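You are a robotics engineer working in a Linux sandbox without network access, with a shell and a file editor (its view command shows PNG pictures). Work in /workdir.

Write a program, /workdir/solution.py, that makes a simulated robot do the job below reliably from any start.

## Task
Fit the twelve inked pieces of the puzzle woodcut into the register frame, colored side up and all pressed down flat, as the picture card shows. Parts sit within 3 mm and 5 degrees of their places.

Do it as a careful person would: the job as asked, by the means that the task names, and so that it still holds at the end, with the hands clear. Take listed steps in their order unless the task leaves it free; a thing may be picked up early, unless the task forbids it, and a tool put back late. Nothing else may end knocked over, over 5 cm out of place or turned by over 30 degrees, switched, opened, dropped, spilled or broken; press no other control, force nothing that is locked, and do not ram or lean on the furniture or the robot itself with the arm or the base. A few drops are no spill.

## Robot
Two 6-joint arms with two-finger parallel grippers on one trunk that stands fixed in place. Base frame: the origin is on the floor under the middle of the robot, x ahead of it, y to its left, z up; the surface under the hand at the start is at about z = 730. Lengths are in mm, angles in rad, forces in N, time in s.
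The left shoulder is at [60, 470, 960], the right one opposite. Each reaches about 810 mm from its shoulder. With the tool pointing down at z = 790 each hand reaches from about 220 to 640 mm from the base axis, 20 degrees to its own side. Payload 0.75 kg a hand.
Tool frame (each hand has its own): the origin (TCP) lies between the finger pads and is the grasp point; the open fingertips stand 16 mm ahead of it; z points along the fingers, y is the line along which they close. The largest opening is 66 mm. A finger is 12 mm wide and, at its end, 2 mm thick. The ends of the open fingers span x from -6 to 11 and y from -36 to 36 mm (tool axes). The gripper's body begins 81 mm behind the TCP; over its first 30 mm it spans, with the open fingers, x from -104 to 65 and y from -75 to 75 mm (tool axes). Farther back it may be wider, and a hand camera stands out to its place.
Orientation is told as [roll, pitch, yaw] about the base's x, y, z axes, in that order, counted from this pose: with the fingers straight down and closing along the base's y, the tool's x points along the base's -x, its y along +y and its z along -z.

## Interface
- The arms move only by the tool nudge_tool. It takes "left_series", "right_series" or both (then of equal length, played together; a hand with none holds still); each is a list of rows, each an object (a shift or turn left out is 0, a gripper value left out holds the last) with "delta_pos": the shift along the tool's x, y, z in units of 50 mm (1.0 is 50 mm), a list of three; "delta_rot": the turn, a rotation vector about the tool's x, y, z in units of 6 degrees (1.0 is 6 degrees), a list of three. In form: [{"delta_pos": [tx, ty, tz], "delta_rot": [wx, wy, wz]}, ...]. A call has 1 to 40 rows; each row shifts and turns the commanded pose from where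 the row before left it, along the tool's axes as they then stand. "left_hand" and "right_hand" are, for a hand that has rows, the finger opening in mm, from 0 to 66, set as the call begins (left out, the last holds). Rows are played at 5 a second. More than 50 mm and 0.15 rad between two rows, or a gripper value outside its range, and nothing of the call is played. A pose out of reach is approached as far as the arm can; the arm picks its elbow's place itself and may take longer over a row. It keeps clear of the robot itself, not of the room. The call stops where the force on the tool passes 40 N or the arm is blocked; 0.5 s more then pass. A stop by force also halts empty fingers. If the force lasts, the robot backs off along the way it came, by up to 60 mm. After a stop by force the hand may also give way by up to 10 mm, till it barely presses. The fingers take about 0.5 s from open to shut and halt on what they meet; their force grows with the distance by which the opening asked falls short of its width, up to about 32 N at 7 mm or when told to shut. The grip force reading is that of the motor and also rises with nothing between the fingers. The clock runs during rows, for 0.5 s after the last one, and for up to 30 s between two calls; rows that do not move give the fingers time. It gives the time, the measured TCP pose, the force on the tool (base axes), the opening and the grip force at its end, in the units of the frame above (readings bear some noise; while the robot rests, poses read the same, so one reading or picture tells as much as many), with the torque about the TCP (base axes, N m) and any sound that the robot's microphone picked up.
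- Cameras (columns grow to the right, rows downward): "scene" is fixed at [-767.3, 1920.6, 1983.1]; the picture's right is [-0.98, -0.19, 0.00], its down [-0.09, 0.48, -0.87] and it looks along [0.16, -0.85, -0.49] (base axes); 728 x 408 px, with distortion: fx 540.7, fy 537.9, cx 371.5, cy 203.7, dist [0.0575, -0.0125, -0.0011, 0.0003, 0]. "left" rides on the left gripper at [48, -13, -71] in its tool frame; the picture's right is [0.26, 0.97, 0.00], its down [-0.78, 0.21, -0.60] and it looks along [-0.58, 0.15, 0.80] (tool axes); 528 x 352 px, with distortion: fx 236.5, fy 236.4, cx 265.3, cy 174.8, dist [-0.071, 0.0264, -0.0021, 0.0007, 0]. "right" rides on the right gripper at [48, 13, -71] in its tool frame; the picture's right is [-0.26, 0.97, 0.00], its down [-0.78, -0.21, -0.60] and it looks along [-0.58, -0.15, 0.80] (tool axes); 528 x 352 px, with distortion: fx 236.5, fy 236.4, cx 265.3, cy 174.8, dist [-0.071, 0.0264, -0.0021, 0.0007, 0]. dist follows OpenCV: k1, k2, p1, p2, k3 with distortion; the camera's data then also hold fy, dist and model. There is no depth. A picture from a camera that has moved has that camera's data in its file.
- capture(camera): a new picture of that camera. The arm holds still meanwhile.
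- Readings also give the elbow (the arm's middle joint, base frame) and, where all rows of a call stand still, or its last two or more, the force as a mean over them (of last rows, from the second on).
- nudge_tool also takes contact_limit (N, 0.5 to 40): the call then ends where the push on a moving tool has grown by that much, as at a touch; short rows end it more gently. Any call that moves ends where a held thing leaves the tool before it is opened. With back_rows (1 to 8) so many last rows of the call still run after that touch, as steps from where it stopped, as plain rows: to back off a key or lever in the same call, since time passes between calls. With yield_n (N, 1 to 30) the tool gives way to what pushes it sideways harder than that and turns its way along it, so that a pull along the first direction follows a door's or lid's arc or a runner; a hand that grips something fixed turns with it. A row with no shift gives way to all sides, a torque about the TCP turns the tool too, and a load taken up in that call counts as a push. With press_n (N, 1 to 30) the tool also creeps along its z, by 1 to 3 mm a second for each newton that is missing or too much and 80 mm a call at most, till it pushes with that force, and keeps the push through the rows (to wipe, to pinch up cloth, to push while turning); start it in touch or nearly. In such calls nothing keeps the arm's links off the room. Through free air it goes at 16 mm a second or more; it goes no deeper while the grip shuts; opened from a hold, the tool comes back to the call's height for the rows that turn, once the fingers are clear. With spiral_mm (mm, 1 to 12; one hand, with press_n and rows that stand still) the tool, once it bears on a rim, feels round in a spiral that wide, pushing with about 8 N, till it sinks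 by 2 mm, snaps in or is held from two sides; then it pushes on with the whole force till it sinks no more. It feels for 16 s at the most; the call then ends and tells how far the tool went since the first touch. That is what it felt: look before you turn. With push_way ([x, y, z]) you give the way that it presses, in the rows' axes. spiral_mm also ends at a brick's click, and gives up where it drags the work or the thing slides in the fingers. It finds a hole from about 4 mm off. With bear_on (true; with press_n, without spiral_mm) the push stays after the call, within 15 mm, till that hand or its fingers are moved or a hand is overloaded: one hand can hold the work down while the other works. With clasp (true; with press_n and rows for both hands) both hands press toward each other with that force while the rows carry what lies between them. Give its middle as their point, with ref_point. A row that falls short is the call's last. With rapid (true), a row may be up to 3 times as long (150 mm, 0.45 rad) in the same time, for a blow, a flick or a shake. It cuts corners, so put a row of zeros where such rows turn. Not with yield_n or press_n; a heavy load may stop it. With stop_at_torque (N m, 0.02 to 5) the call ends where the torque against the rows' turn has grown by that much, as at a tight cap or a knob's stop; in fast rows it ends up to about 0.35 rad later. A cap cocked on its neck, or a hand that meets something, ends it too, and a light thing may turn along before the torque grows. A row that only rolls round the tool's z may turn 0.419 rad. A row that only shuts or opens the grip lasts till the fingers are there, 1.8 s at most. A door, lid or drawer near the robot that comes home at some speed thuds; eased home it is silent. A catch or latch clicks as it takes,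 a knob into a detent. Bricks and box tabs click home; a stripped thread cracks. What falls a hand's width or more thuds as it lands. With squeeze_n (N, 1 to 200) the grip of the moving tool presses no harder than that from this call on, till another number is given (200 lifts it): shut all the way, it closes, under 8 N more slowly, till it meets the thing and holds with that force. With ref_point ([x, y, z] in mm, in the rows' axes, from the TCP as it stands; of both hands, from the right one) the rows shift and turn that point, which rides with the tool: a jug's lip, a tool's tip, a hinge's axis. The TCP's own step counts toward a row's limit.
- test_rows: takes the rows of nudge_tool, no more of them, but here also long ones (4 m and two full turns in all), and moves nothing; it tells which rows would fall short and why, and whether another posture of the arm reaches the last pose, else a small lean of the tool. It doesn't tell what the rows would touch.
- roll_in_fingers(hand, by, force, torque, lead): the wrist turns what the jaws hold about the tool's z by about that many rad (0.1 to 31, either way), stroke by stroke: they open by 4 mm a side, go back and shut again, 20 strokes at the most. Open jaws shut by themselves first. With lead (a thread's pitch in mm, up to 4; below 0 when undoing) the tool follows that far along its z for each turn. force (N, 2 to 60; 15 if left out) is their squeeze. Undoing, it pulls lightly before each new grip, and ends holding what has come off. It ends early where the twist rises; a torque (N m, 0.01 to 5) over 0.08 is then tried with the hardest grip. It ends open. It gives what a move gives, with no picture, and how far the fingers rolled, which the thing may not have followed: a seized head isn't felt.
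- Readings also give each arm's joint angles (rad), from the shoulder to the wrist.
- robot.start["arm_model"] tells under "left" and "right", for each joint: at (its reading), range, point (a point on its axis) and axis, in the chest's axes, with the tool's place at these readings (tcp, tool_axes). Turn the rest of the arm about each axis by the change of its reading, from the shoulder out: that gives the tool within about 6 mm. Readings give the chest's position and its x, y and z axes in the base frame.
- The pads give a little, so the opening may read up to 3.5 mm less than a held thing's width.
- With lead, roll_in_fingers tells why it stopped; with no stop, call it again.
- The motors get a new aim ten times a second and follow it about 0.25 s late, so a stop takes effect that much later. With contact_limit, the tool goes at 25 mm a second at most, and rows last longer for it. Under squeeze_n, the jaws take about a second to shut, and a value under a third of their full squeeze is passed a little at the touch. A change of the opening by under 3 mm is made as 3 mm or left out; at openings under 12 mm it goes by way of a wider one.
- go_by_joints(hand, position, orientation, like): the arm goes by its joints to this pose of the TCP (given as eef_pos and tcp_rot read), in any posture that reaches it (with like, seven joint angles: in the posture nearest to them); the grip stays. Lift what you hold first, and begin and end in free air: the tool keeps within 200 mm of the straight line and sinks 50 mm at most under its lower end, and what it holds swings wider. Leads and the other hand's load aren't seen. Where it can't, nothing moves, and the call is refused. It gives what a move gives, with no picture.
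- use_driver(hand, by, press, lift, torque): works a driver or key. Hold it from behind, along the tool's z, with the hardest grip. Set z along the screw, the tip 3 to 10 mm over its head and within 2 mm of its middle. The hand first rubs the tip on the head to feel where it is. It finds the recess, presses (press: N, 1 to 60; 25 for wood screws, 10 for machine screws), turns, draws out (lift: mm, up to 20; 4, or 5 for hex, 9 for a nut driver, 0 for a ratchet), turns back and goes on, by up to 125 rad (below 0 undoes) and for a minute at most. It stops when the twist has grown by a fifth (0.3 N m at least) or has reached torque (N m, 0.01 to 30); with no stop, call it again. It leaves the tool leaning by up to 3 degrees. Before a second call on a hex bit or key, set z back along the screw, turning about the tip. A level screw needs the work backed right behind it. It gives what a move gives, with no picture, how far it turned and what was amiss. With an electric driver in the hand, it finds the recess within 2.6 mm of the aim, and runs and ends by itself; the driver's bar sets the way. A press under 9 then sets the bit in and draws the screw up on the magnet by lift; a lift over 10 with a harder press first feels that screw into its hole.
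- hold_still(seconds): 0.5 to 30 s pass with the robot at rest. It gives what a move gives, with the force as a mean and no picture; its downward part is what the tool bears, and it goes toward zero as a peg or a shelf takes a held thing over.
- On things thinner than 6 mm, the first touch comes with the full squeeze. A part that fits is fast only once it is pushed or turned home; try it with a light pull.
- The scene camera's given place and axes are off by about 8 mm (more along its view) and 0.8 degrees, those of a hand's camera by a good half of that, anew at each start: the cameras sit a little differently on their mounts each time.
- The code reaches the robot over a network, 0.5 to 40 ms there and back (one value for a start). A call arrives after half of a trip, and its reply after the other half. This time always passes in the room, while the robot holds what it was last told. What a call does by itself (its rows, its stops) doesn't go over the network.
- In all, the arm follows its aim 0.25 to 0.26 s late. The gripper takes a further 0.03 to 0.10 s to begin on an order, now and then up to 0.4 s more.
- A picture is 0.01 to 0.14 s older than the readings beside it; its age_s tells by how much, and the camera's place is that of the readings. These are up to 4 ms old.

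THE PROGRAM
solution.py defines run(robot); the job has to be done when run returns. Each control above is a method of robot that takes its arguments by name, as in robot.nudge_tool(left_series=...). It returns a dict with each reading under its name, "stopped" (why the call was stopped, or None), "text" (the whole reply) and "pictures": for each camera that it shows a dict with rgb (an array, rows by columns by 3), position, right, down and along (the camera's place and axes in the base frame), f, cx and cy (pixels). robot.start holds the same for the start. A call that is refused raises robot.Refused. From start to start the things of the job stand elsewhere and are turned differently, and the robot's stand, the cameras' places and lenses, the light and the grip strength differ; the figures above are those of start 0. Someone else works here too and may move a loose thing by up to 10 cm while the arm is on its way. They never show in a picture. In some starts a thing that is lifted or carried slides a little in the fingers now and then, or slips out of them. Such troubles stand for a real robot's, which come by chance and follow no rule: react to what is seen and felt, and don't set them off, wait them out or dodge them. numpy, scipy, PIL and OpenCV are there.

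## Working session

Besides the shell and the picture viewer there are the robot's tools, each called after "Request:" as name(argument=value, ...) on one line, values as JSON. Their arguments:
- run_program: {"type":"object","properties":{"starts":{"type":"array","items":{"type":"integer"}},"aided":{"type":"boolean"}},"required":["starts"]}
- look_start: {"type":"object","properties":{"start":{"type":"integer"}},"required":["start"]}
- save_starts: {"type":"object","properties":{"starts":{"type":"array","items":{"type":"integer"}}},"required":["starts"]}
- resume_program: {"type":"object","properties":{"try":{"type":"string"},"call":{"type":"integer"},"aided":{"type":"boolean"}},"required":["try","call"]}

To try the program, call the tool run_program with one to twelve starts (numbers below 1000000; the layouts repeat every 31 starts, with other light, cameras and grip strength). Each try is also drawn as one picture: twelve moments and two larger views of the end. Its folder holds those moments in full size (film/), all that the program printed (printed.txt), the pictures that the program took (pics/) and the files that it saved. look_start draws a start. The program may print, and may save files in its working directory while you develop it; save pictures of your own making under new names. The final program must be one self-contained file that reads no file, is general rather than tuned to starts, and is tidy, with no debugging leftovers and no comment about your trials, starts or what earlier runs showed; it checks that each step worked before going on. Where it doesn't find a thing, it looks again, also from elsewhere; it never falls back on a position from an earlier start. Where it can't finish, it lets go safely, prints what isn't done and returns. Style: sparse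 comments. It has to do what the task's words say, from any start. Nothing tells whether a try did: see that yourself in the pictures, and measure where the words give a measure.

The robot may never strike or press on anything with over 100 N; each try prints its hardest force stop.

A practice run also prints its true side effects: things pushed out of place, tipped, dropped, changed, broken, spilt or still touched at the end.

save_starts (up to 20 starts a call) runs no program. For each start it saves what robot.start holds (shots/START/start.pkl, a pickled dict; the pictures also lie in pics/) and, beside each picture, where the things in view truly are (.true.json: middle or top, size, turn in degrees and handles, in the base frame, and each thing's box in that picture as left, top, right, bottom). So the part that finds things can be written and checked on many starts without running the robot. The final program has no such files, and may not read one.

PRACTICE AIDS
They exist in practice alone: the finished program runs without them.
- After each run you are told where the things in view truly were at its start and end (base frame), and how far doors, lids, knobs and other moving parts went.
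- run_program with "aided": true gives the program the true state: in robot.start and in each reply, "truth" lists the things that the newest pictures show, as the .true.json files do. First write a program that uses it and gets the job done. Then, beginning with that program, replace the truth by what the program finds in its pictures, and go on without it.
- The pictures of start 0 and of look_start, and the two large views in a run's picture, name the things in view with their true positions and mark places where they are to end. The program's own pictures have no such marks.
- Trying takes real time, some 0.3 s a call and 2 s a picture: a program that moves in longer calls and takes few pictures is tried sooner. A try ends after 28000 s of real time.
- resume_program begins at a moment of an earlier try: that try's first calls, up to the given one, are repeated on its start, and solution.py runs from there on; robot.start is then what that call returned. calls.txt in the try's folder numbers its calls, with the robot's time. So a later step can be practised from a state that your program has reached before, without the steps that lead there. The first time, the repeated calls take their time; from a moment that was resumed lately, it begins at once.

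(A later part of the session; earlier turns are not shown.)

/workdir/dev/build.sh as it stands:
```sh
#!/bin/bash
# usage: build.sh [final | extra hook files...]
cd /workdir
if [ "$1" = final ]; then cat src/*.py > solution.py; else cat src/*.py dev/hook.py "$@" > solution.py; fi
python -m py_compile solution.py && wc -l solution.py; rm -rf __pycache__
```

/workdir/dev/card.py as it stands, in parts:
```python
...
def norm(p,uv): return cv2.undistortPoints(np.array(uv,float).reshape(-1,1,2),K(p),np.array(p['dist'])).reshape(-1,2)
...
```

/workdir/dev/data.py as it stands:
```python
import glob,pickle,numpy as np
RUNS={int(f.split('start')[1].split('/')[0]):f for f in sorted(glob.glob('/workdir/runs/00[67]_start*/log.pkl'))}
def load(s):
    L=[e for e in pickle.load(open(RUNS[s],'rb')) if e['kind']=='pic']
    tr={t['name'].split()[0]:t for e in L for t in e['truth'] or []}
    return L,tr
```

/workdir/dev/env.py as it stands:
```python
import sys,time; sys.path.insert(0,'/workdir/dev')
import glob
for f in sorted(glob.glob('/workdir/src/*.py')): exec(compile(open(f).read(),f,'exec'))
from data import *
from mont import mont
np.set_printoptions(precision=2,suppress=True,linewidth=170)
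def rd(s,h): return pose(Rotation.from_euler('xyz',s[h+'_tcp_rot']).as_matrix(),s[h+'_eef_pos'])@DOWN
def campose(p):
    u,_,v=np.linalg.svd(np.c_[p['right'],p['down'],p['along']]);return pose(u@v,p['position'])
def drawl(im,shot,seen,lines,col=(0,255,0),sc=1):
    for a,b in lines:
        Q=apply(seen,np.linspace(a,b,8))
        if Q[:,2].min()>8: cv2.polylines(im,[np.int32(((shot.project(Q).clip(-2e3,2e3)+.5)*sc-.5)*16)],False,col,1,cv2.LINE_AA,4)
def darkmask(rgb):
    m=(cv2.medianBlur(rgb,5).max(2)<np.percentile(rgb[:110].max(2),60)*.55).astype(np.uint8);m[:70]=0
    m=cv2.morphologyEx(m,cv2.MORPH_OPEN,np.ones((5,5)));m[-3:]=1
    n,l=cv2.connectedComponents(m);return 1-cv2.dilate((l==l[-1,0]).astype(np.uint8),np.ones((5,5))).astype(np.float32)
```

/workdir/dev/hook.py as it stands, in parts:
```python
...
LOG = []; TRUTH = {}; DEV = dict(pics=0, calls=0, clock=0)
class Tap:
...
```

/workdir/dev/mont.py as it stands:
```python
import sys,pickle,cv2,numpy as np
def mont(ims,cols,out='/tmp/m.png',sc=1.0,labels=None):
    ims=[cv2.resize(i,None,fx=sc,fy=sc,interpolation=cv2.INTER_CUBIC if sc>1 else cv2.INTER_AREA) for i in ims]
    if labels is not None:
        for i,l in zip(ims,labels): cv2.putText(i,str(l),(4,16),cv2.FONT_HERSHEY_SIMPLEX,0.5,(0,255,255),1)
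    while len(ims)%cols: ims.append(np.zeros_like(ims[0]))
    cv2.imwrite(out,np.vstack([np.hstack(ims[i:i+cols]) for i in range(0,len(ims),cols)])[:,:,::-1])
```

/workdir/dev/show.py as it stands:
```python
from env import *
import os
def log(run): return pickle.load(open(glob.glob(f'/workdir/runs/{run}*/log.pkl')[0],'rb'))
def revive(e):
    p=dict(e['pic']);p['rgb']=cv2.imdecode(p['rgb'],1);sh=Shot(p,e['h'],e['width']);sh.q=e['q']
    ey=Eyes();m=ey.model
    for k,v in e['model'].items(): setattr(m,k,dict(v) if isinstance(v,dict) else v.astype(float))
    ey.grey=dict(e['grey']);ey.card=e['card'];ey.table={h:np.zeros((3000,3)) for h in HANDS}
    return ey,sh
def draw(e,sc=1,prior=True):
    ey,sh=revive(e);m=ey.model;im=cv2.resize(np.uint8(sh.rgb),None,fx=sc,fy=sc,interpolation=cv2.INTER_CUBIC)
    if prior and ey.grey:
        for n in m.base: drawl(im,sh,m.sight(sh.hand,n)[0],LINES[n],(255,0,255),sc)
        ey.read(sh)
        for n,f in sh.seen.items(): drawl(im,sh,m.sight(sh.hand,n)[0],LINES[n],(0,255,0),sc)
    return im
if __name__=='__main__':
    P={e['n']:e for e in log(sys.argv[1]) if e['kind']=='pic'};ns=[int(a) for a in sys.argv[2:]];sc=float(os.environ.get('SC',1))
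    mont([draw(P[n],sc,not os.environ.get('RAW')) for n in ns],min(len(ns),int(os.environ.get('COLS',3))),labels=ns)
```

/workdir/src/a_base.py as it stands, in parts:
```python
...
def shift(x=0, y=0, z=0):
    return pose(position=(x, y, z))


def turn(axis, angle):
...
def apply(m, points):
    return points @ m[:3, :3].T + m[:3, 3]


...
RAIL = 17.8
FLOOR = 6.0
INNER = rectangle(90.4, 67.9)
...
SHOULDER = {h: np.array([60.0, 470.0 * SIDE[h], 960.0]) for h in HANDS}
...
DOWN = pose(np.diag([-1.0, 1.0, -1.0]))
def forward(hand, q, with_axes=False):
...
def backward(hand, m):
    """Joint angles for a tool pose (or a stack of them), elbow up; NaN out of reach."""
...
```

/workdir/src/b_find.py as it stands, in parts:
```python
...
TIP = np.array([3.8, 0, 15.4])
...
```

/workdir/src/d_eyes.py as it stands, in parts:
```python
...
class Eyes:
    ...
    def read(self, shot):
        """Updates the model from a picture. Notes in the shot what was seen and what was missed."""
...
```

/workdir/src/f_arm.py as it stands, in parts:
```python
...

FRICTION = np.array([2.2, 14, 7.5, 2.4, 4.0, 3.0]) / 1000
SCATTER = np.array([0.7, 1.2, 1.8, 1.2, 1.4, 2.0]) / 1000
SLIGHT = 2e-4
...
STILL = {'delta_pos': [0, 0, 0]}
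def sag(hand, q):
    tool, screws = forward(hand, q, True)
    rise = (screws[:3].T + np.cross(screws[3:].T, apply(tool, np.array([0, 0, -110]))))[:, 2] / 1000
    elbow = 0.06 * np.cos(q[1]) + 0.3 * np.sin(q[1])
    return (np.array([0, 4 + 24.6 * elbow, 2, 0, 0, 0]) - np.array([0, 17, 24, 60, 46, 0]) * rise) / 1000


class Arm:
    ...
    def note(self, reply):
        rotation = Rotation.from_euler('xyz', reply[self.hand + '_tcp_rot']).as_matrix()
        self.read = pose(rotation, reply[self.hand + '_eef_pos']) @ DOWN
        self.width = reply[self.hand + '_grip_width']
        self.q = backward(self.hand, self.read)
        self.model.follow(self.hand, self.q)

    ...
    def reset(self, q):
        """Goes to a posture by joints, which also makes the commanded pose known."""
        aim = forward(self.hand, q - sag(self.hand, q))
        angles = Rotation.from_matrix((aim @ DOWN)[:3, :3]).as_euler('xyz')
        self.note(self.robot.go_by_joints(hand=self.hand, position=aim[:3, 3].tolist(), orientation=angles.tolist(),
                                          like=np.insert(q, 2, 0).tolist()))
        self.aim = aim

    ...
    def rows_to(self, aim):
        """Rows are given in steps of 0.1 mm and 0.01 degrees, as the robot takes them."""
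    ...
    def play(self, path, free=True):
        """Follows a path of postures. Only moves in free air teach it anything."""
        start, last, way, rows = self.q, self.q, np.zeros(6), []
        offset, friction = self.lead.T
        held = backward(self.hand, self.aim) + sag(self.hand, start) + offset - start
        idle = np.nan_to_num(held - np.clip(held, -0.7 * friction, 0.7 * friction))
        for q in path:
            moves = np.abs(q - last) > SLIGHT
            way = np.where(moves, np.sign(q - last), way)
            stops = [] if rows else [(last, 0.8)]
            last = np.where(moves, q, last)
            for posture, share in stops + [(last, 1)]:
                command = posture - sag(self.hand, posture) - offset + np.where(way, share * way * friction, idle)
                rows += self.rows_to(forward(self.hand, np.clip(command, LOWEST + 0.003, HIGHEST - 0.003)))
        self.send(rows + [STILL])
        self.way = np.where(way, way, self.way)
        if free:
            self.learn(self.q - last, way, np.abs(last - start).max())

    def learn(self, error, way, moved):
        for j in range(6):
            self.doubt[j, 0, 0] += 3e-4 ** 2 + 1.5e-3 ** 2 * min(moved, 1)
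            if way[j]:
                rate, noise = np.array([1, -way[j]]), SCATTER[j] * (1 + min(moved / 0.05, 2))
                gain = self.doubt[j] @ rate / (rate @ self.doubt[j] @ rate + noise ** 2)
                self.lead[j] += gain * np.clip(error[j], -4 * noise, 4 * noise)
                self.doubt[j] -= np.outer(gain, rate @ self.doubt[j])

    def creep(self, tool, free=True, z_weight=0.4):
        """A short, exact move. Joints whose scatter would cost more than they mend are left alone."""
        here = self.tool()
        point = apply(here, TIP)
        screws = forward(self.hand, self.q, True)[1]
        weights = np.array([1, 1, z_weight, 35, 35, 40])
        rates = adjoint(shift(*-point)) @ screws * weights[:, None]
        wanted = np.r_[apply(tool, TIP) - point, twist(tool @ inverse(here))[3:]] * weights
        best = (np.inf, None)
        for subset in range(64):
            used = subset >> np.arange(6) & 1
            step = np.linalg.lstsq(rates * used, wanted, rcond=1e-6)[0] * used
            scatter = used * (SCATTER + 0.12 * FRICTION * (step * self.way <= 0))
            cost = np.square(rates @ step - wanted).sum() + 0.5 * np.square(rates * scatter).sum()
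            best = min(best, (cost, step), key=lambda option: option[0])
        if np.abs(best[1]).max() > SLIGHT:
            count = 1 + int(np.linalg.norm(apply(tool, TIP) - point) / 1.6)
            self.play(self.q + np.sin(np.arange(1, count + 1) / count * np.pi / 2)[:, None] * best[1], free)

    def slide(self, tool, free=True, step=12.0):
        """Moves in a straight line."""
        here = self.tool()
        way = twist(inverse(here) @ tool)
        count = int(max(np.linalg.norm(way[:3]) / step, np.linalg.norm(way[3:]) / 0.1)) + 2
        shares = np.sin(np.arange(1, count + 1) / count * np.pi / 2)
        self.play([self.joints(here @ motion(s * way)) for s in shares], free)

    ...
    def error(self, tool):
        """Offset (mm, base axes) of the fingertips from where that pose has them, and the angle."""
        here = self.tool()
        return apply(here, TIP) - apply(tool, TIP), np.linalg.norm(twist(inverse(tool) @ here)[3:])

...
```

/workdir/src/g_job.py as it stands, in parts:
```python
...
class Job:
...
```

```bash
cd /workdir; sed -n '7,200p' runs/012_start3/notes.txt | cut -c1-170 | grep -v "^ \|^$" | head -60
```

```text
[44 p20 42s] survey: missing []
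[44 p20 42s] PLAN grey left g 9 cost 0.6 w 34.7 lean 0 at [466.6 137.7 730. ] stage None
[45 p20 57s]     travel err [ 0.7 -0.9  1.6] q [0.17, -0.32, 2.24, -0.03, 1.2, 0.12]
[46 p20 61s]     travel err [-1.5 -1.2  1.2] q [0.69, 0.79, 1.23, -0.02, 1.09, 1.37]
[47 p21 61s]   look left seen frame yellow grey red | missed {}
[48 p21 63s]     slide  by [  1.4   2.3 -34. ] err [-0.4 -0.4 -0.1] 0.38 F [0.5, -1.8, 2.0]
[49 p21 65s]     creep  by [  0.4   0.4 -10.5] err [0.2 0.6 0.1] 0.24 F [-1.2, 1.1, 3.1]
[50 p21 67s]     grip 0 -> 33.6 33.3
[51 p21 68s]     slide  by [ 0.  0. 40.] err [-0.7  0.8 -3.4] 0.64 F [0.8, 0.1, -3.8]
[52 p22 68s]   look left seen frame yellow grey red | missed {}
[52 p22 68s]   hold grey change [-0.2 -0.6 -0.   0.2 -0.1  0.7] off home [-86.1  90.2  30.5  -0.5  -0.  -48.9] true [472. 138. 775.] yaw -139.0 tilt 1
[53 p22 72s]     travel err [ 0.7 -0.  -1.3] q [0.93, 0.78, 1.27, -0.03, 1.07, 2.48]
[54 p23 72s]   look left seen frame purple yellow grey blue | missed {}
[54 p23 72s]   hold grey change [ 0.2  0.1 -0.4 -0.2 -0.   0. ] off home [ 0.4  0.7 32.3 -0.3  0.1  0.1] true [382.  52. 777.] yaw -90.0 tilt 0
[54 p23 72s]   entry [2.2 2.2 0.  0.  0.  0. ] gap 3.2
[55 p23 74s]     slide  by [  1.6  -1.8 -17. ] err [0.8 0.3 0.6] 0.27 F [-2.4, 3.3, 2.2]
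[56 p24 74s]   look left seen frame purple yellow grey blue | missed {}
[56 p24 74s]   hold grey change [-0.5  0.1  0.3  0.   0.2 -0.1] off home [ 1.7  3.5 16.1  0.1  0.2  0.1] true [385.  50. 761.] yaw -90.0 tilt 0
[56 p24 74s]   entry [2.2 2.2 0.  0.  0.  0. ] gap 3.2
[57 p24 76s]     creep  by [-1.2 -0.5 -1.9] err [ 1.3 -1.5  1.3] 0.34 F [0.1, -0.4, 0.9]
[58 p24 77s]     creep  by [-1.3  1.5 -1.3] err [ 0.3 -0.5  0.6] 0.11 F [0.5, -0.1, 1.6]
[59 p24 79s]     creep C by [-0.3  0.5 -7.1] err [ 0.1 -0.3  0.8] 0.14 F [0.3, -1.0, 1.1]
[60 p24 80s]     creep C by [-0.1  0.3 -6.3] err [ 0.1 -0.1  1.2] 0.25 F [-2.6, 2.8, 4.5]
[61 p25 80s]   look left seen purple yellow grey | missed {'frame': 0.14}
[61 p25 80s]   hold grey change [ 0.   0.1 -0.2 -0.   0.  -0. ] off home [ 2.4  2.3  3.3 -0.1 -0.  -0.3] true [384.  50. 748.] yaw -90.0 tilt 0
[62 p25 82s]     creep C by [-3.7  3.7 -1. ] err [ 2.8 -2.4  1. ] 0.55 F [1.7, -1.6, 4.3]
[63 p25 84s]     grip 45.6 -> 45.4 0.0
[64 p25 86s]     slide  by [ 0.  0. 38.] err [-0.9  0.8 -2.4] 0.68 F [1.1, 0.0, -3.2]
[65 p26 86s]   look left seen frame purple orange yellow grey blue | missed {}
[65 p26 86s]   released grey off home [ 0.2  1.   1.2  0.   1.2 -0.5] true [383.  51. 748.] yaw -90.0 tilt 0
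[65 p26 86s] PLAN blue left g 28 cost 1.4 w 23.2 lean -8 at [328.2 325.7 730. ] stage None
[66 p26 94s]     travel err [-0.4  0.7  2.1] q [0.63, 0.27, 2.19, -0.2, 0.72, -0.78]
[67 p27 94s]   look left seen frame orange yellow grey blue | missed {}
[68 p27 96s]     slide  by [  0.9  -0.7 -34.9] err [-2.3  1.6 -1.7] 0.54 F [-2.4, 1.5, 2.1]
[69 p27 97s]     creep  by [ 2.3 -1.6  1.7] err [-0.9  1.5 -1.8] 0.28 F [-1.7, 1.2, 1.1]
[70 p27 98s]     creep  by [ 0.9 -1.5  1.8] err [ 1.1 -0.8 -1.9] 0.68 F [1.8, -2.0, -1.9]
[71 p27 101s]     creep  by [-1.1  0.8 -8.7] err [-0.3  0.4 -1. ] 0.24 F [0.5, 0.2, 1.2]
[72 p27 102s]     grip 0 -> 21.8 32.2
[73 p27 104s]     slide  by [ 0.  0. 40.] err [-0.1 -1.5  0.9] 0.51 F [-0.3, 0.3, -4.6]
[74 p28 104s]   look left seen orange yellow grey blue | missed {}
[74 p28 104s]   hold blue change [-0.1  0.4 -0.3  0.1  0.1 -0.2] off home [-333.9  -38.2   34.4   -0.9    0.2  176.7] true [336. 323. 780.] yaw 87.0 tilt 0
[76 p28 113s]     travel err [-1.7  1.  -0.1] q [0.97, 0.83, 1.17, 0.07, 1.0, 2.57]
[77 p29 113s]   look left seen frame purple yellow blue | missed {}
[77 p29 113s]   hold blue change [-0.   0.1 -0.1  0.2 -0.1  0.1] off home [-1.1 -1.7 33.8  0.1  0.2 -0.1] true [373. -10. 779.] yaw -90.0 tilt 1
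[77 p29 113s]   entry [2.5 2.2 0.  0.  0.  0. ] gap 3.2
[78 p29 115s]     slide  by [  3.9  -3.5 -12.3] err [-0.5  0.6 -1.4] 0.49 F [-3.6, 5.2, 1.6]
[79 p30 115s]   look left seen yellow grey blue | missed {'frame': 0.24}
[79 p30 115s]   hold blue change [ 0.1  0.2  0.1  0.1 -0.1  0.1] off home [ 1.8  1.8 20.1 -0.1  0.4 -0. ] true [376. -13. 765.] yaw -90.0 tilt 1
[79 p30 115s]   entry [2.5 2.3 0.  0.  0.  0. ] gap 3.2
[80 p30 117s]     creep C by [ 0.4 -0.6 -6.1] err [ 0.8 -0.7  1.1] 0.19 F [-0.5, 1.8, 2.6]
[81 p30 120s]     creep C by [ -0.8   0.7 -13. ] err [ 0.8 -1.4  1.2] 0.38 F [-0.8, 1.2, 3.6]
[82 p31 120s]   look left seen frame yellow grey blue | missed {}
[82 p31 120s]   hold blue change [ 0.3  0.4 -0.1 -0.1  0.1  0.1] off home [ 4.   3.3  3.2  0.2 -0.1  0.2] true [378. -15. 748.] yaw -90.0 tilt 0
[83 p31 122s]     creep C by [-4.6  2.7 -1.1] err [ 3.4 -1.1  1.4] 0.55 F [2.0, -0.9, 4.2]
[84 p31 123s]     grip 33.8 -> 33.6 0.1
[85 p31 125s]     slide  by [ 0.  0. 38.] err [-0.1 -0.7 -0.1] 0.16 F [1.2, -1.8, -3.6]
[86 p32 125s]   look left seen frame yellow grey blue | missed {}
[86 p32 125s]   released blue off home [ 1.9  1.6  1.7  0.5  0.8 -0.2] true [376. -13. 748.] yaw -90.0 tilt 0
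[86 p32 125s] PLAN blue right g 9 cost 1.3 w 23.2 lean 0 at [370.2 -11.3 737.7] stage None
[87 p32 131s]     travel err [-1.2 -0.4  1.8] q [0.19, -0.34, 2.25, -0.03, 1.18, 0.27]
```

```bash
cd /workdir; grep -n "PLAN\|released\|refit\|entry" runs/012_start3/notes.txt | cut -c1-150 | tail -22; tail -32 runs/012_start3/notes.txt | grep "^\[" | cut -c1-170; cd dev; SC=1.2 python show.py 012_start3 25 30 55 60 64 65
```

```text
95:[108 p38 161s] PLAN blue left g 30 cost 1.3 w 23.2 lean 0 at [370.4 -12.3 737.8] stage None
112:[122 p41 187s]   entry [ 1.2  2.2 -0.   0.   0.   0. ] gap 3.2
116:[124 p42 189s]   entry [1.2 2.2 0.  0.  0.  0. ] gap 3.2
126:[132 p44 199s]   released blue off home [0.7 0.8 1.3 0.5 0.1 0.5] true [376. -12. 748.] yaw -90.0 tilt 0
127:[132 p44 199s] PLAN teal right g 172 cost 1.7 w 55.2 lean -20 at [555.  -56.3 730. ] stage None
140:[142 p47 225s]   entry [-0.2  5.8  0.   0.   0.   0. ] gap 1.18
144:[144 p48 227s]   entry [-0.2  6.   0.   0.   0.   0. ] gap 1.2
158:[156 p50 244s]   released teal off home [ 0.4  2.   1.5  0.3 -0.5  0.3] true [389. -72. 748.] yaw -90.0 tilt 0
159:[156 p50 244s] PLAN green right g 12 cost 1.4 w 35.0 lean 12 at [ 373.2 -308.8  730. ] stage None
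171:[165 p53 260s]   entry [2.3 4.  0.  0.  0.  0. ] gap 3.2
175:[167 p54 261s]   entry [ 2.2  4.  -0.   0.   0.   0. ] gap 3.2
186:[176 p56 273s]   released green off home [-1.4  1.9  0.1 -0.  -0.   0.1] true [412.  37. 748.] yaw -93.0 tilt 0
187:[176 p56 273s] PLAN brown right g 9 cost 0.9 w 31.2 lean 0 at [ 402.  -225.3  730. ] stage None
199:[185 p59 290s]   entry [ 0.2  4.5 -0.   0.   0.   0. ] gap 3.22
203:[187 p60 292s]   entry [0.5 4.  0.  0.  0.  0. ] gap 3.22
211:[194 p61 300s]   refit brown True
214:[195 p61 302s]   entry [0.5 4.  0.  0.  0.  0. ] gap 3.22
218:[197 p62 303s]   entry [0.5 4.  0.  0.  0.  0. ] gap 3.22
223:[200 p63 307s]   entry [0.5 4.  0.  0.  0.  0. ] gap 3.22
227:[202 p64 308s]   entry [0.5 4.  0.  0.  0.  0. ] gap 3.22
233:[206 p65 314s]   entry [ 0.5  4.  -0.   0.   0.   0. ] gap 3.22
248:    arm.slide(self.tool_for(arm, name, shift(z=level + 3.5) @ self.entry(name)[0]))
[206 p65 314s] end grey [-1.6 -0.7  0.5 -0.1  0.2 -0.2]
[206 p65 314s] end blue [ 0.3  1.2  0.2 -0.   0.   0.3]
[206 p65 314s] end teal [ 3.8  2.   0.3 -0.  -0.   0.3]
[206 p65 314s] end green [-1.4  2.   0.1 -0.  -0.   0.1]
[206 p65 314s] end brown [-2.4  5.9 25.4  0.3  3.3  0.4]
[206 p65 314s] end yellow [-245.3  -81.5   -5.9    0.     0.   169.8]
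[206 p65 314s] end white [130.2 -11.5  -5.9  -0.    0.  162.6]
[206 p65 314s] end pink [347.9  47.9  -5.9  -0.    0.   19.8]
[206 p65 314s] end red [-46.7 107.7  -6.   -0.   -0.  -77.6]
[206 p65 314s] end black [ 191.2 -153.5   -5.9   -0.    -0.  -100.5]
[206 p65 314s] end purple [ -38.5 -226.6   -5.8   -0.     0.    24.6]
[206 p65 314s] end orange [-369.9   -5.1   -5.9   -0.    -0.   -59.2]
```

View /tmp/m.png

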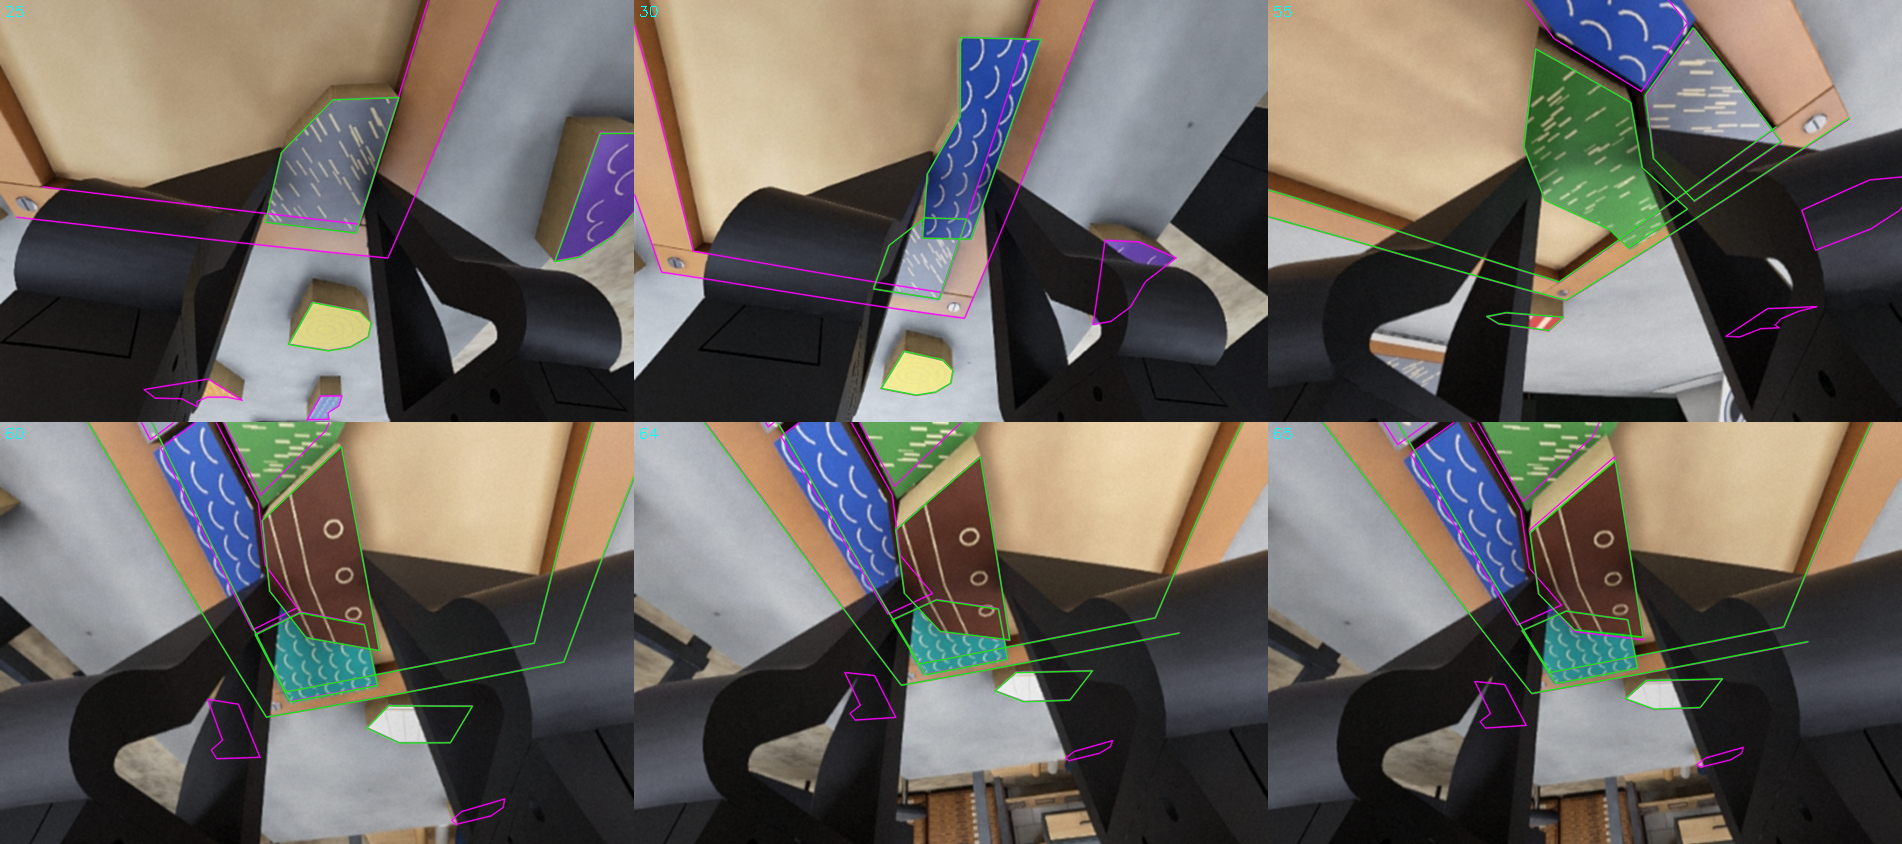

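```bash
cd /workdir; sed -n '187,233p' runs/012_start3/notes.txt | grep -v "entry\|look" | cut -c1-175
```

```text
[176 p56 273s] PLAN brown right g 9 cost 0.9 w 31.2 lean 0 at [ 402.  -225.3  730. ] stage None
[177 p56 277s]     travel err [ 1.  -0.1  0.1] q [0.62, 0.49, 1.78, -0.03, 0.85, 0.45]
[179 p57 278s]     slide  by [ -1.    0.  -33.1] err [ 0.1 -0.1  0.8] 0.16 F [1.7, 0.7, 1.7]
[180 p57 281s]     creep  by [ -0.1   0.1 -11.4] err [0.4 0.4 0.3] 0.26 F [1.1, 0.0, 2.3]
[181 p57 282s]     grip 0 -> 29.8 32.9
[182 p57 284s]     slide  by [ 0.  0. 40.] err [-0.8 -0.6 -0.5] 0.48 F [-0.4, 0.3, -3.7]
[183 p58 284s]   hold brown change [-0.6  0.3 -0.1 -0.2 -0.  -0.1] off home [205.5   7.6  33.4  -0.6  -0.3  97.2] true [ 404. -228.  778.] yaw 7.0 tilt 0
[184 p58 290s]     travel err [-0.1 -0.8 -1.2] q [0.94, 0.91, 1.01, -0.04, 1.21, 2.46]
[185 p59 290s]   hold brown change [ 0.3  0.2  0.   0.1  0.1 -0. ] off home [ 1.2  0.1 32.9 -0.2 -0.2  0.1] true [396. -24. 778.] yaw -90.0 tilt 0
[186 p59 292s]     slide  by [  4.4   0.9 -11.4] err [ 0.3 -0.9 -0.5] 0.27 F [-5.7, -6.6, 1.3]
[187 p60 292s]   hold brown change [-0.2  0.1  0.2  0.2  0.5  0. ] off home [ 1.   4.9 21.2  0.1  0.3  0.1] true [401. -24. 766.] yaw -90.0 tilt 0
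[188 p60 293s]     creep  by [-0.9  0.6 -0.7] err [1.8 1.4 0.6] 0.83 F [4.1, 5.2, 1.3]
[189 p60 294s]     creep  by [-1.8 -1.4 -0.6] err [-1.  -0.2  1.2] 0.58 F [-2.3, -1.8, -0.3]
[190 p60 296s]     creep  by [ 1.   0.2 -1.2] err [0.2 1.3 1.1] 0.84 F [1.1, 1.4, -0.9]
[191 p60 297s]     creep  by [-0.2 -1.3 -1.1] err [1.1 1.5 0.4] 0.88 F [-1.0, -0.7, 2.6]
[192 p60 298s]     creep  by [-1.1 -1.5 -0.4] err [ 0.  -0.7  0.5] 0.42 F [-0.5, -0.9, -0.3]
[193 p60 300s]     creep C by [-0.   0.7 -7. ] err [ 1.1 -1.   2.7] 0.59 F [-4.5, -7.5, 4.6]
[194 p61 300s]   refit brown True
[194 p61 300s]   hold brown change [-2.1 -0.1  0.4  0.1  9.2 -0.6] off home [-0.7  5.  17.2 -0.2  9.7 -0.5] true [401. -24. 762.] yaw -90.0 tilt 9
[195 p61 302s]     slide  by [0. 0. 7.] err [-0.4  1.3 -2.2] 0.13 F [3.1, 4.6, -3.6]
[196 p61 303s]     slide  by [-0.6 -0.6 -0.2] err [-0.5  0.2 -0.1] 0.23 F [-5.3, -9.6, -0.1]
[197 p62 303s]   hold brown change [-0.   0.1  0.   0.2  0.2  0. ] off home [ 0.3  3.6 21.4 -0.   0.3  0.1] true [400. -23. 766.] yaw -90.0 tilt 0
[198 p62 306s]     creep C by [ 0.4 -0.2 -7.4] err [0.9 1.6 5.9] 0.78 F [-2.8, -4.7, 7.6]
[199 p63 306s]   hold brown change [-0.2  0.1 -0.1 -0.1  2.   0. ] off home [-1.4  5.1 19.9  0.2  2.7  0.3] true [401. -22. 765.] yaw -90.0 tilt 3
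[200 p63 307s]     slide  by [0. 0. 7.] err [0.2 0.5 0.1] 0.25 F [4.2, 6.9, -2.4]
[201 p63 308s]     slide  by [-1.3 -1.9 -5.4] err [-0.8 -0.6  0.5] 0.21 F [-3.1, -6.2, 0.8]
[202 p64 308s]   hold brown change [-0.1  0.1 -0.  -0.   0.4  0.1] off home [ 1.   3.3 22.  -0.1  0.3  0.2] true [400. -24. 767.] yaw -90.0 tilt 0
[203 p64 310s]     creep  by [ 0.7  0.5 -1.5] err [-0.3  0.1  0.6] 0.45 F [-5.7, -8.9, 1.1]
[204 p64 312s]     creep C by [ 0.3 -0.1 -7.1] err [2.  2.5 5.3] 1.11 F [-0.2, 0.2, 5.9]
[205 p65 312s]   hold brown change [-0.4 -0.  -0.  -0.1  2.6  0. ] off home [-2.6  6.1 19.4  0.2  3.5  0.5] true [402. -21. 765.] yaw -89.0 tilt 4
[206 p65 314s]     slide  by [0. 0. 7.] err [-0.2 -0.2 -0.9] 0.24 F [2.9, 4.6, -3.8]
```

```bash
cd /workdir/dev; cat > t_play.py <<'E'
from show import *
np.set_printoptions(precision=0,formatter={'float':lambda x:f'{x:4.0f}'})
L=[e for e in log(sys.argv[1]) if e['kind']=='play' and e['call']>=int(sys.argv[2]) and e['call']<=int(sys.argv[3])]
for e in L:
    h=e['h'];c=backward(h,e['aim']);print(e['call'],h[0],'want',(e['path'][-1]-e['start'])*1e3,'err',(e['q']-e['path'][-1])*1e3,'res',(e['q']-c-sag(h,e['q']))*1e3,'off',e['lead'][:,0]*1e3)
print(L[-1]['lead'].T*1e3)
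E
python t_play.py 012_start3 184 193; python t_play.py 012_start3 66 71;python t_play.py 012_start3 55 60; python t_play.py 012_start3 143 153
```

```text
184 r want [ 314  398 -768   -8  360 2012] err [  -1    5   -7    0    9   -3] res [  -2   -8   -0   -0    4   -1] off [   2   -0    1   -3   -1    4]
186 r want [  -5   28  -14   -1  -18   -3] err [  -2    3   -3    1    6   -3] res [   1  -10    2   -0   10    4] off [   1    1   -0   -3    0    4]
188 r want [   0    0    0    5    0    0] err [  -0    1   -2   -3   -8    0] res [  -0    0   -4   -7   -1    3] off [  -0    2   -2   -2    3    3]
189 r want [   0    0    0    3   10   -2] err [   0   -2    2    3    2    1] res [   0   -0    0   -4    1    6] off [  -0    2   -2   -4    3    3]
190 r want [   0    0    0   -4   -3    0] err [   0   -1    2    3   -8   -2] res [   0    2   -1    2   -0    2] off [  -0    2   -2   -3    4    3]
191 r want [   0    6    0   -3    0    3] err [  -1   -3   -3    2   -1   -5] res [  -1  -14   -6    2    1   -4] off [  -0    2   -2   -2    1    3]
192 r want [   0    0    0    0    9    3] err [   0   -2    3   -3   -0    7] res [   0   -7    1   -3   -2    5] off [  -0    0   -2   -2    1    1]
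193 r want [   0   13    0    2  -14   -5] err [  -4   -6    2    3    3   -7] res [  -4  -19   -0   -1    8   -1] off [  -0    0   -2   -2    1    3]
[[  -0    0   -2   -2    1    3]
 [   2   14    6    2    3    3]]
66 l want [-298 -506  941 -174 -400 -3256] err [  -1   -9    5   -2    1   -2] res [   2   10   -6    2    2    2] off [   0    3   -5    1   -2    1]
68 l want [  -1  105    3  -22 -104   27] err [   1    4    3   -1    2    2] res [   3  -10    6    2    4   -0] off [  -0    1   -4    1   -2    0]
69 l want [   0    0    0   -4  -13    4] err [  -0   -0    1   -3    6    3] res [   1    0    3    1    8    0] off [  -0    2   -3    0   -2    1]
70 l want [   0    0    0    3   -8   -3] err [   1   -0    0   -3   -6   -1] res [   0    1   -2   -6   -1    3] off [  -0    2   -3   -1    1    2]
71 l want [   0   27    0   -7  -19   12] err [  -1    3   -1    1   -1   -5] res [  -1  -10   -4    2    2   -6] off [  -0    2   -3   -2   -1    1]
[[  -0    2   -3   -2   -1    1]
 [   3   15    6    3    4    3]]
55 l want [   1   34   -3   -3  -35    1] err [  -1   -0   -1   -2    1    4] res [  -3  -12    2    3    5   -1] off [   1    3   -3    2   -0   -2]
57 l want [   0    3    0    7   -2   -5] err [  -1   -2   -1    1   -5    2] res [  -2  -13   -4   -1   -1    3] off [   0    3   -4    1    0   -1]
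58 l want [   0    2    0    1    7   -3] err [   1   -2    1   -2   -3    3] res [   1  -14   -2   -3   -8    5] off [   0    2   -4    2   -2   -0]
59 l want [   0   14    0    0  -10   -1] err [  -0   -3    4    0   -5    1] res [   0  -17    0   -0   -4    5] off [   0    2   -4    1   -3    1]
60 l want [   0   12    0    0  -10   -2] err [  -0   -3    1   -1    0   -3] res [  -0  -16   -3    0    1   -0] off [   0    2   -4    1   -3    1]
[[   0    2   -4    1   -3    1]
 [   3   15    7    3    4    3]]
143 r want [  -6   41  -43   -6    4   -4] err [   3   -6   10   -1   -3    3] res [   3  -16   13    1   -4    6] off [  -1    3   -2   -0    1   -1]
145 r want [  -3    2    0    0   -8   -5] err [   2    5  -12    0    8    5] res [   4   -8   -2   -1   11    8] off [   0    1    1   -1    0   -0]
146 r want [  -2    4    0    0    0   -5] err [   2   -5    1    1   -6   -2] res [   6  -15    2   -0    4    3] off [   2    3    1   -1    3    2]
147 r want [  -2    0    0    0    9    2] err [  -3    0   -1   -1   -8   -2] res [   1   -5    1   -2   -8   -4] off [   3    1    1   -1    3    1]
148 r want [   0    0    0    9   10   -2] err [   0    0   -1    1   -2    0] res [   2    2   -0   -3   -4    4] off [   2    1    1   -1    1    1]
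149 r want [   0    3    0   -1    0    0] err [  -1   -0   -0   -1    1    0] res [   1  -12    1    1   -1    2] off [   2    1    1   -0    1    1]
150 r want [   3   11    0   -5  -12    0] err [  -2   -5    3    0  -11   -1] res [  -2  -17    4    2   -7   -1] off [   2    1    1   -1    1    1]
151 r want [   2   17    0    0   -5   -2] err [  -1   -4    2    1   -8   -3] res [  -1  -16    4    1   -3    1] off [   2    1    1   -1    1    1]
153 r want [   9  -25   56    0  -21    4] err [  -5    3   -8    3   -6   -5] res [  -6   18  -13    2   -2   -7] off [   2    1    1   -1    1    1]
[[   2    1    1   -1    1    1]
 [   2   13    6    3    4    3]]
```

```bash
cd /workdir; cat > dev/x_jit.py <<'E'

def run(robot):
    job = Job(Tap(robot)); h = 'right'; arm = job.arms[h]; R = []
    q0 = backward(h, shift(400, -100, 850) @ DOWN); arm.reset(q0)
    c = backward(h, arm.aim)
    def step(tag, d, n=1, tail=1, **k):
        nonlocal c
        rows = []
        for i in range(n):
            c = c + np.array(d) / 1000 / n; rows += arm.rows_to(forward(h, c))
        s = job.robot.nudge_tool(right_series=rows + [STILL] * tail, **k); arm.note(s)
        R.append((tag, c.copy(), arm.q.copy(), np.r_[s[h + '_ft_force'], s[h + '_ft_torque']], s['clock']))
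    e = np.eye(6); sg = 1
    step('turn', 40 * (e[1] - e[2]), 4); step('turn', -12 * e[1] + 7 * e[2], 4)
    for tag, j, size, n, tail, wig, k in (('j5 1', 4, 1, 1, 1, 0, {}), ('j5 3', 4, 3, 1, 1, 0, {}), ('j5 8', 4, 8, 1, 1, 0, {}), ('j5 8/8', 4, 8, 8, 1, 0, {}), ('j5 8 tail6', 4, 8, 1, 6, 0, {}),
            ('j5 8 tail0', 4, 8, 1, 0, 0, {}), ('j5 1 wig', 4, 1, 1, 1, 8, {}), ('j5 8 cl', 4, 8, 1, 1, 0, dict(contact_limit=35)), ('j1 1', 0, 1, 1, 1, 0, {}), ('j1 3', 0, 3, 1, 1, 0, {}), ('j2 8', 1, 8, 4, 1, 0, {}), ('j3 3', 2, 3, 1, 1, 0, {})):
        sg = -sg; step('turn', sg * e[j] * 40, 4)
        for i in range(14): step(tag, sg * e[j] * size + wig * e[1] * (-1) ** i, n, tail, **k)
    pickle.dump(R, open('jit.pkl', 'wb'))
E
dev/build.sh dev/x_jit.py; cat > dev/t_jit4.py <<'E'
from env import *
R=pickle.load(open(glob.glob(f'/workdir/runs/{sys.argv[1]}*/jit.pkl')[0],'rb'));h='right';np.set_printoptions(precision=1,formatter={'float':lambda x:f'{x:.1f}'})
for tag in dict.fromkeys(r[0] for r in R if r[0]!='turn'):
    S=[r for r in R if r[0]==tag];E=np.array([(r[2]-r[1]-sag(h,r[2]))*1e3 for r in S]);j=int(tag[1])-1
    print(f'{tag:11s}',E[:,j],'sd all',E.std(0))
E
```

```text
1573 solution.py
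```

Request:
run_program(starts=[3])

```text
start 3: the program ran to its end; ended at 217 s after 183 calls; force stops 0; side effects: none; picture: runs/013_start3/film.png
truly, at the start (base frame, mm): grey woodcut piece middle [473.0, 137.0, 739.0], turned -139.0 degrees; blue woodcut piece middle [337.0, 325.0, 739.0], turned 87.0 degrees; teal woodcut piece middle [560.0, -59.0, 739.0], turned 159.0 degrees; green woodcut piece middle [376.0, -310.0, 739.0], turned -168.0 degrees; brown woodcut piece middle [405.0, -228.0, 739.0], turned 7.0 degrees; yellow woodcut piece middle [355.0, 172.0, 739.0], turned 80.0 degrees; white woodcut piece middle [433.0, -155.0, 739.0], turned 73.0 degrees; pink woodcut piece middle [490.0, -333.0, 739.0], turned -71.0 degrees; red woodcut piece middle [564.0, 93.0, 739.0], turned -168.0 degrees; black woodcut piece middle [309.0, -128.0, 739.0], turned 169.0 degrees; purple woodcut piece middle [248.0, 48.0, 739.0], turned -65.0 degrees; orange woodcut piece middle [466.0, 309.0, 739.0], turned -149.0 degrees; picture card middle [779.0, -55.0, 863.0], turned -96.0 degrees
truly, at the end (base frame, mm): grey woodcut piece middle [473.0, 137.0, 739.0], turned -139.0 degrees; blue woodcut piece middle [337.0, 325.0, 739.0], turned 87.0 degrees; teal woodcut piece middle [560.0, -59.0, 739.0], turned 159.0 degrees; green woodcut piece middle [376.0, -310.0, 739.0], turned -168.0 degrees; brown woodcut piece middle [405.0, -228.0, 739.0], turned 7.0 degrees; yellow woodcut piece middle [355.0, 172.0, 739.0], turned 80.0 degrees; white woodcut piece middle [433.0, -155.0, 739.0], turned 73.0 degrees; pink woodcut piece middle [490.0, -333.0, 739.0], turned -71.0 degrees; red woodcut piece middle [564.0, 93.0, 739.0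], turned -168.0 degrees; black woodcut piece middle [309.0, -128.0, 739.0], turned 169.0 degrees; purple woodcut piece middle [248.0, 48.0, 739.0], turned -65.0 degrees; orange woodcut piece middle [466.0, 309.0, 739.0], turned -149.0 degrees; picture card middle [779.0, -55.0, 863.0], turned -96.0 degrees
```

```bash
cd /workdir/dev; python t_jit4.py 013
```

```text
j5 1        [7.2 8.2 0.8 1.8 2.8 3.8 4.8 5.8 1.9 2.9 3.9 4.9 5.9 6.9] sd all [0.2 0.3 0.5 0.5 2.1 0.2]
j5 3        [-6.4 -9.4 1.9 -1.1 -4.1 -7.1 -0.8 -3.8 -7.4 6.3 3.3 0.6 -2.7 -3.4] sd all [0.3 0.5 0.7 0.4 4.3 2.8]
j5 8        [2.5 5.3 8.5 5.4 -1.8 6.6 6.1 5.9 7.6 7.4 -1.3 6.7 -0.0 7.6] sd all [0.3 0.4 1.0 1.1 3.3 0.5]
j5 8/8      [-13.9 -6.6 -1.3 2.4 -0.1 -2.0 -1.0 -3.9 -5.2 -0.0 -4.5 -3.3 -2.7 -5.2] sd all [0.4 0.5 0.9 0.6 3.8 0.8]
j5 8 tail6  [3.2 0.5 8.9 7.2 3.7 -2.7 8.8 -2.1 5.8 -3.0 10.5 -0.7 5.6 2.9] sd all [0.4 0.5 2.5 1.0 4.4 1.4]
j5 8 tail0  [-4.2 -5.6 -3.6 -2.4 0.4 -7.5 -8.3 -2.1 -3.0 -2.3 -10.8 -3.0 -5.8 -7.6] sd all [0.4 0.5 2.5 1.6 2.9 1.7]
j5 1 wig    [-4.4 5.5 2.7 2.8 0.2 1.8 0.8 4.9 5.9 1.6 3.2 -0.5 -1.3 1.1] sd all [0.2 4.0 1.6 1.1 2.7 0.7]
j5 8 cl     [-4.0 -8.0 -12.8 -7.9 -4.5 -3.2 -4.0 -3.0 -11.0 -7.0 -0.1 0.1 -7.9 -3.1] sd all [0.3 0.4 0.9 1.1 3.7 1.1]
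j1 1        [3.0 4.0 3.4 1.8 2.7 1.9 1.4 2.4 2.3 1.8 1.6 2.6 2.1 3.1] sd all [0.7 0.4 1.2 0.0 0.8 0.3]
j1 3        [-3.8 -2.0 -3.1 -3.1 -3.5 -1.9 -1.0 -0.4 -2.6 -1.5 0.8 -1.7 -0.8 -2.9] sd all [1.3 0.4 0.7 0.6 3.2 1.7]
j2 8        [19.0 18.0 17.2 15.1 16.6 18.9 19.6 17.6 17.9 18.8 14.8 15.8 14.4 14.3] sd all [0.3 1.8 0.8 1.3 2.6 1.0]
j3 3        [-5.6 -3.4 -6.4 -6.7 -8.4 -4.4 -6.5 -8.4 -7.5 -12.4 -8.8 -11.1 -1.8 -6.7] sd all [0.3 0.6 2.7 0.6 3.1 0.8]
```

```bash
cd /workdir; python - <<'E'
s=open('src/f_arm.py').read()
s=s.replace("SCATTER = np.array([0.7, 1.2, 1.8, 1.2, 1.4, 2.0]) / 1000","SCATTER = np.array([0.8, 1.8, 2.5, 2.5, 3.0, 2.5]) / 1000")
s=s.replace("FRICTION = np.array([2.2, 14, 7.5, 2.4, 4.0, 3.0]) / 1000","FRICTION = np.array([2.2, 14, 6.5, 2.6, 3.5, 3.0]) / 1000")
s=s.replace("idle = np.nan_to_num(held - np.clip(held, -0.7 * friction, 0.7 * friction))","idle = np.clip(np.nan_to_num(held), -friction - SCATTER, friction + SCATTER)")
s=s.replace("self.learn(self.q - last, way, np.abs(last - start).max())","self.learn(self.q - last, way * (np.abs(last - start) > 2 * SCATTER), np.abs(last - start).max())")
s=s.replace("SCATTER[j] * (1 + min(moved / 0.05, 2))","SCATTER[j] * (1 + min(moved / 0.2, 1))")
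s=s.replace("def creep(self, tool, free=True, z_weight=0.4):","def creep(self, tool, free=True, z_weight=0.4, pace=4.0):")
s=s.replace("""            scatter = used * (SCATTER + 0.12 * FRICTION * (step * self.way <= 0))
""","""            scatter = used * (SCATTER * (1 + (np.abs(step) < 2 * SCATTER)) + 0.1 * FRICTION * (step * self.way <= 0))
""")
s=s.replace("""            count = 1 + int(np.linalg.norm(apply(tool, TIP) - point) / 1.6)
            self.play(self.q + np.sin(np.arange(1, count + 1) / count * np.pi / 2)[:, None] * best[1], free)
""","""            count = 1 + int(np.linalg.norm(apply(tool, TIP) - point) / pace)
            self.play(np.linspace(self.q, self.q + best[1], count + 1)[1:], free)
""")
open('src/f_arm.py','w').write(s)
E
sed -i 's/^FLOOR = 6.0/FLOOR = 9.0/' src/a_base.py
cat > dev/x_jit.py <<'E'

def run(robot):
    job = Job(Tap(robot)); R = []; rng = np.random.default_rng(1)
    for h, P in (('right', shift(400, -100, 850) @ DOWN), ('right', shift(480, -10, 850) @ turn(2, .6) @ turn(1, -.4) @ DOWN), ('right', shift(380, -250, 850) @ turn(2, -1) @ DOWN)):
        arm = job.arms[h]; arm.reset(backward(h, P)); az = np.arctan2(*(P[:3, 3] - SHOULDER[h])[1::-1])
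        for i in range(9):
            for pace in (1.5, 3, 6):
                arm.slide(shift(z=16) @ P); arm.slide(P); e0 = arm.error(P)[0]
                T = shift(*rng.normal(0, .5, 2), -11) @ P; arm.creep(T, pace=pace)
                R.append((pace, apply(turn(2, -az), e0), apply(turn(2, -az), arm.error(T)[0])))
        for pace in (1.5, 3, 6):
            A = np.array([r[2] for r in R[-27:] if r[0] == pace]); print(pace, 'mean', A.mean(0).round(2).tolist(), 'sd', A.std(0).round(2).tolist())
        A = np.array([r[1] for r in R[-27:]]); print('slide', A.mean(0).round(2).tolist(), A.std(0).round(2).tolist(), (arm.lead.T * 1000).round(1).tolist())
    pickle.dump(LOG, open('log.pkl', 'wb'))
E
dev/build.sh dev/x_jit.py
```

```text
1568 solution.py
```

Request:
run_program(starts=[3])

```text
start 3: the program ran to its end; ended at 418 s after 246 calls; force stops 0; side effects: none; picture: runs/014_start3/film.png
truly, at the start (base frame, mm): grey woodcut piece middle [473.0, 137.0, 739.0], turned -139.0 degrees; blue woodcut piece middle [337.0, 325.0, 739.0], turned 87.0 degrees; teal woodcut piece middle [560.0, -59.0, 739.0], turned 159.0 degrees; green woodcut piece middle [376.0, -310.0, 739.0], turned -168.0 degrees; brown woodcut piece middle [405.0, -228.0, 739.0], turned 7.0 degrees; yellow woodcut piece middle [355.0, 172.0, 739.0], turned 80.0 degrees; white woodcut piece middle [433.0, -155.0, 739.0], turned 73.0 degrees; pink woodcut piece middle [490.0, -333.0, 739.0], turned -71.0 degrees; red woodcut piece middle [564.0, 93.0, 739.0], turned -168.0 degrees; black woodcut piece middle [309.0, -128.0, 739.0], turned 169.0 degrees; purple woodcut piece middle [248.0, 48.0, 739.0], turned -65.0 degrees; orange woodcut piece middle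 [466.0, 309.0, 739.0], turned -149.0 degrees; picture card middle [779.0, -55.0, 863.0], turned -96.0 degrees
truly, at the end (base frame, mm): grey woodcut piece middle [473.0, 137.0, 739.0], turned -139.0 degrees; blue woodcut piece middle [337.0, 325.0, 739.0], turned 87.0 degrees; teal woodcut piece middle [560.0, -59.0, 739.0], turned 159.0 degrees; green woodcut piece middle [376.0, -310.0, 739.0], turned -168.0 degrees; brown woodcut piece middle [405.0, -228.0, 739.0], turned 7.0 degrees; yellow woodcut piece middle [355.0, 172.0, 739.0], turned 80.0 degrees; white woodcut piece middle [433.0, -155.0, 739.0], turned 73.0 degrees; pink woodcut piece middle [490.0, -333.0, 739.0], turned -71.0 degrees; red woodcut piece middle [564.0, 93.0, 739.0], turned -168.0 degrees; black woodcut piece middle [309.0, -128.0, 739.0], turned 169.0 degrees; purple woodcut piece middle [248.0, 48.0, 739.0], turned -65.0 degrees; orange woodcut piece middle [466.0, 309.0, 739.0], turned -149.0 degrees; picture card middle [779.0, -55.0, 863.0], turned -96.0 degrees
1.5 mean [-0.87, 0.18, -1.17] sd [1.52, 0.63, 1.62]
3 mean [-1.52, 0.19, -1.23] sd [0.57, 0.53, 0.91]
6 mean [-1.25, -0.46, -0.91] sd [1.06, 0.45, 1.08]
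slide [-0.12, -0.09, 0.03] [0.71, 0.67, 0.9] [[0.2, 4.3, -2.1, -2.7, 1.3, -0.5], [2.4, 15.1, 6.9, 2.4, 1.2, 3.6]]
1.5 mean [-1.58, -0.09, -1.56] sd [1.58, 0.64, 1.92]
3 mean [-1.33, -0.37, -1.24] sd [1.41, 0.99, 1.86]
6 mean [-0.07, -0.2, 0.36] sd [0.87, 0.5, 1.39]
slide [-0.31, -0.07, 0.14] [0.51, 0.64, 0.89] [[0.0, 1.5, 0.6, -1.4, -3.2, 1.2], [2.4, 16.1, 6.4, 2.6, 0.9, 3.1]]
1.5 mean [-1.57, 0.15, -1.2] sd [0.93, 0.54, 0.79]
3 mean [-1.63, -0.41, -1.5] sd [0.92, 0.33, 0.75]
6 mean [-1.2, -0.17, -1.25] sd [1.05, 0.53, 1.01]
slide [-0.44, 0.02, -0.9] [0.58, 0.42, 0.46] [[0.1, 3.6, -2.6, -0.0, 0.3, 2.7], [2.5, 14.9, 6.5, 2.7, 0.7, 3.1]]
```

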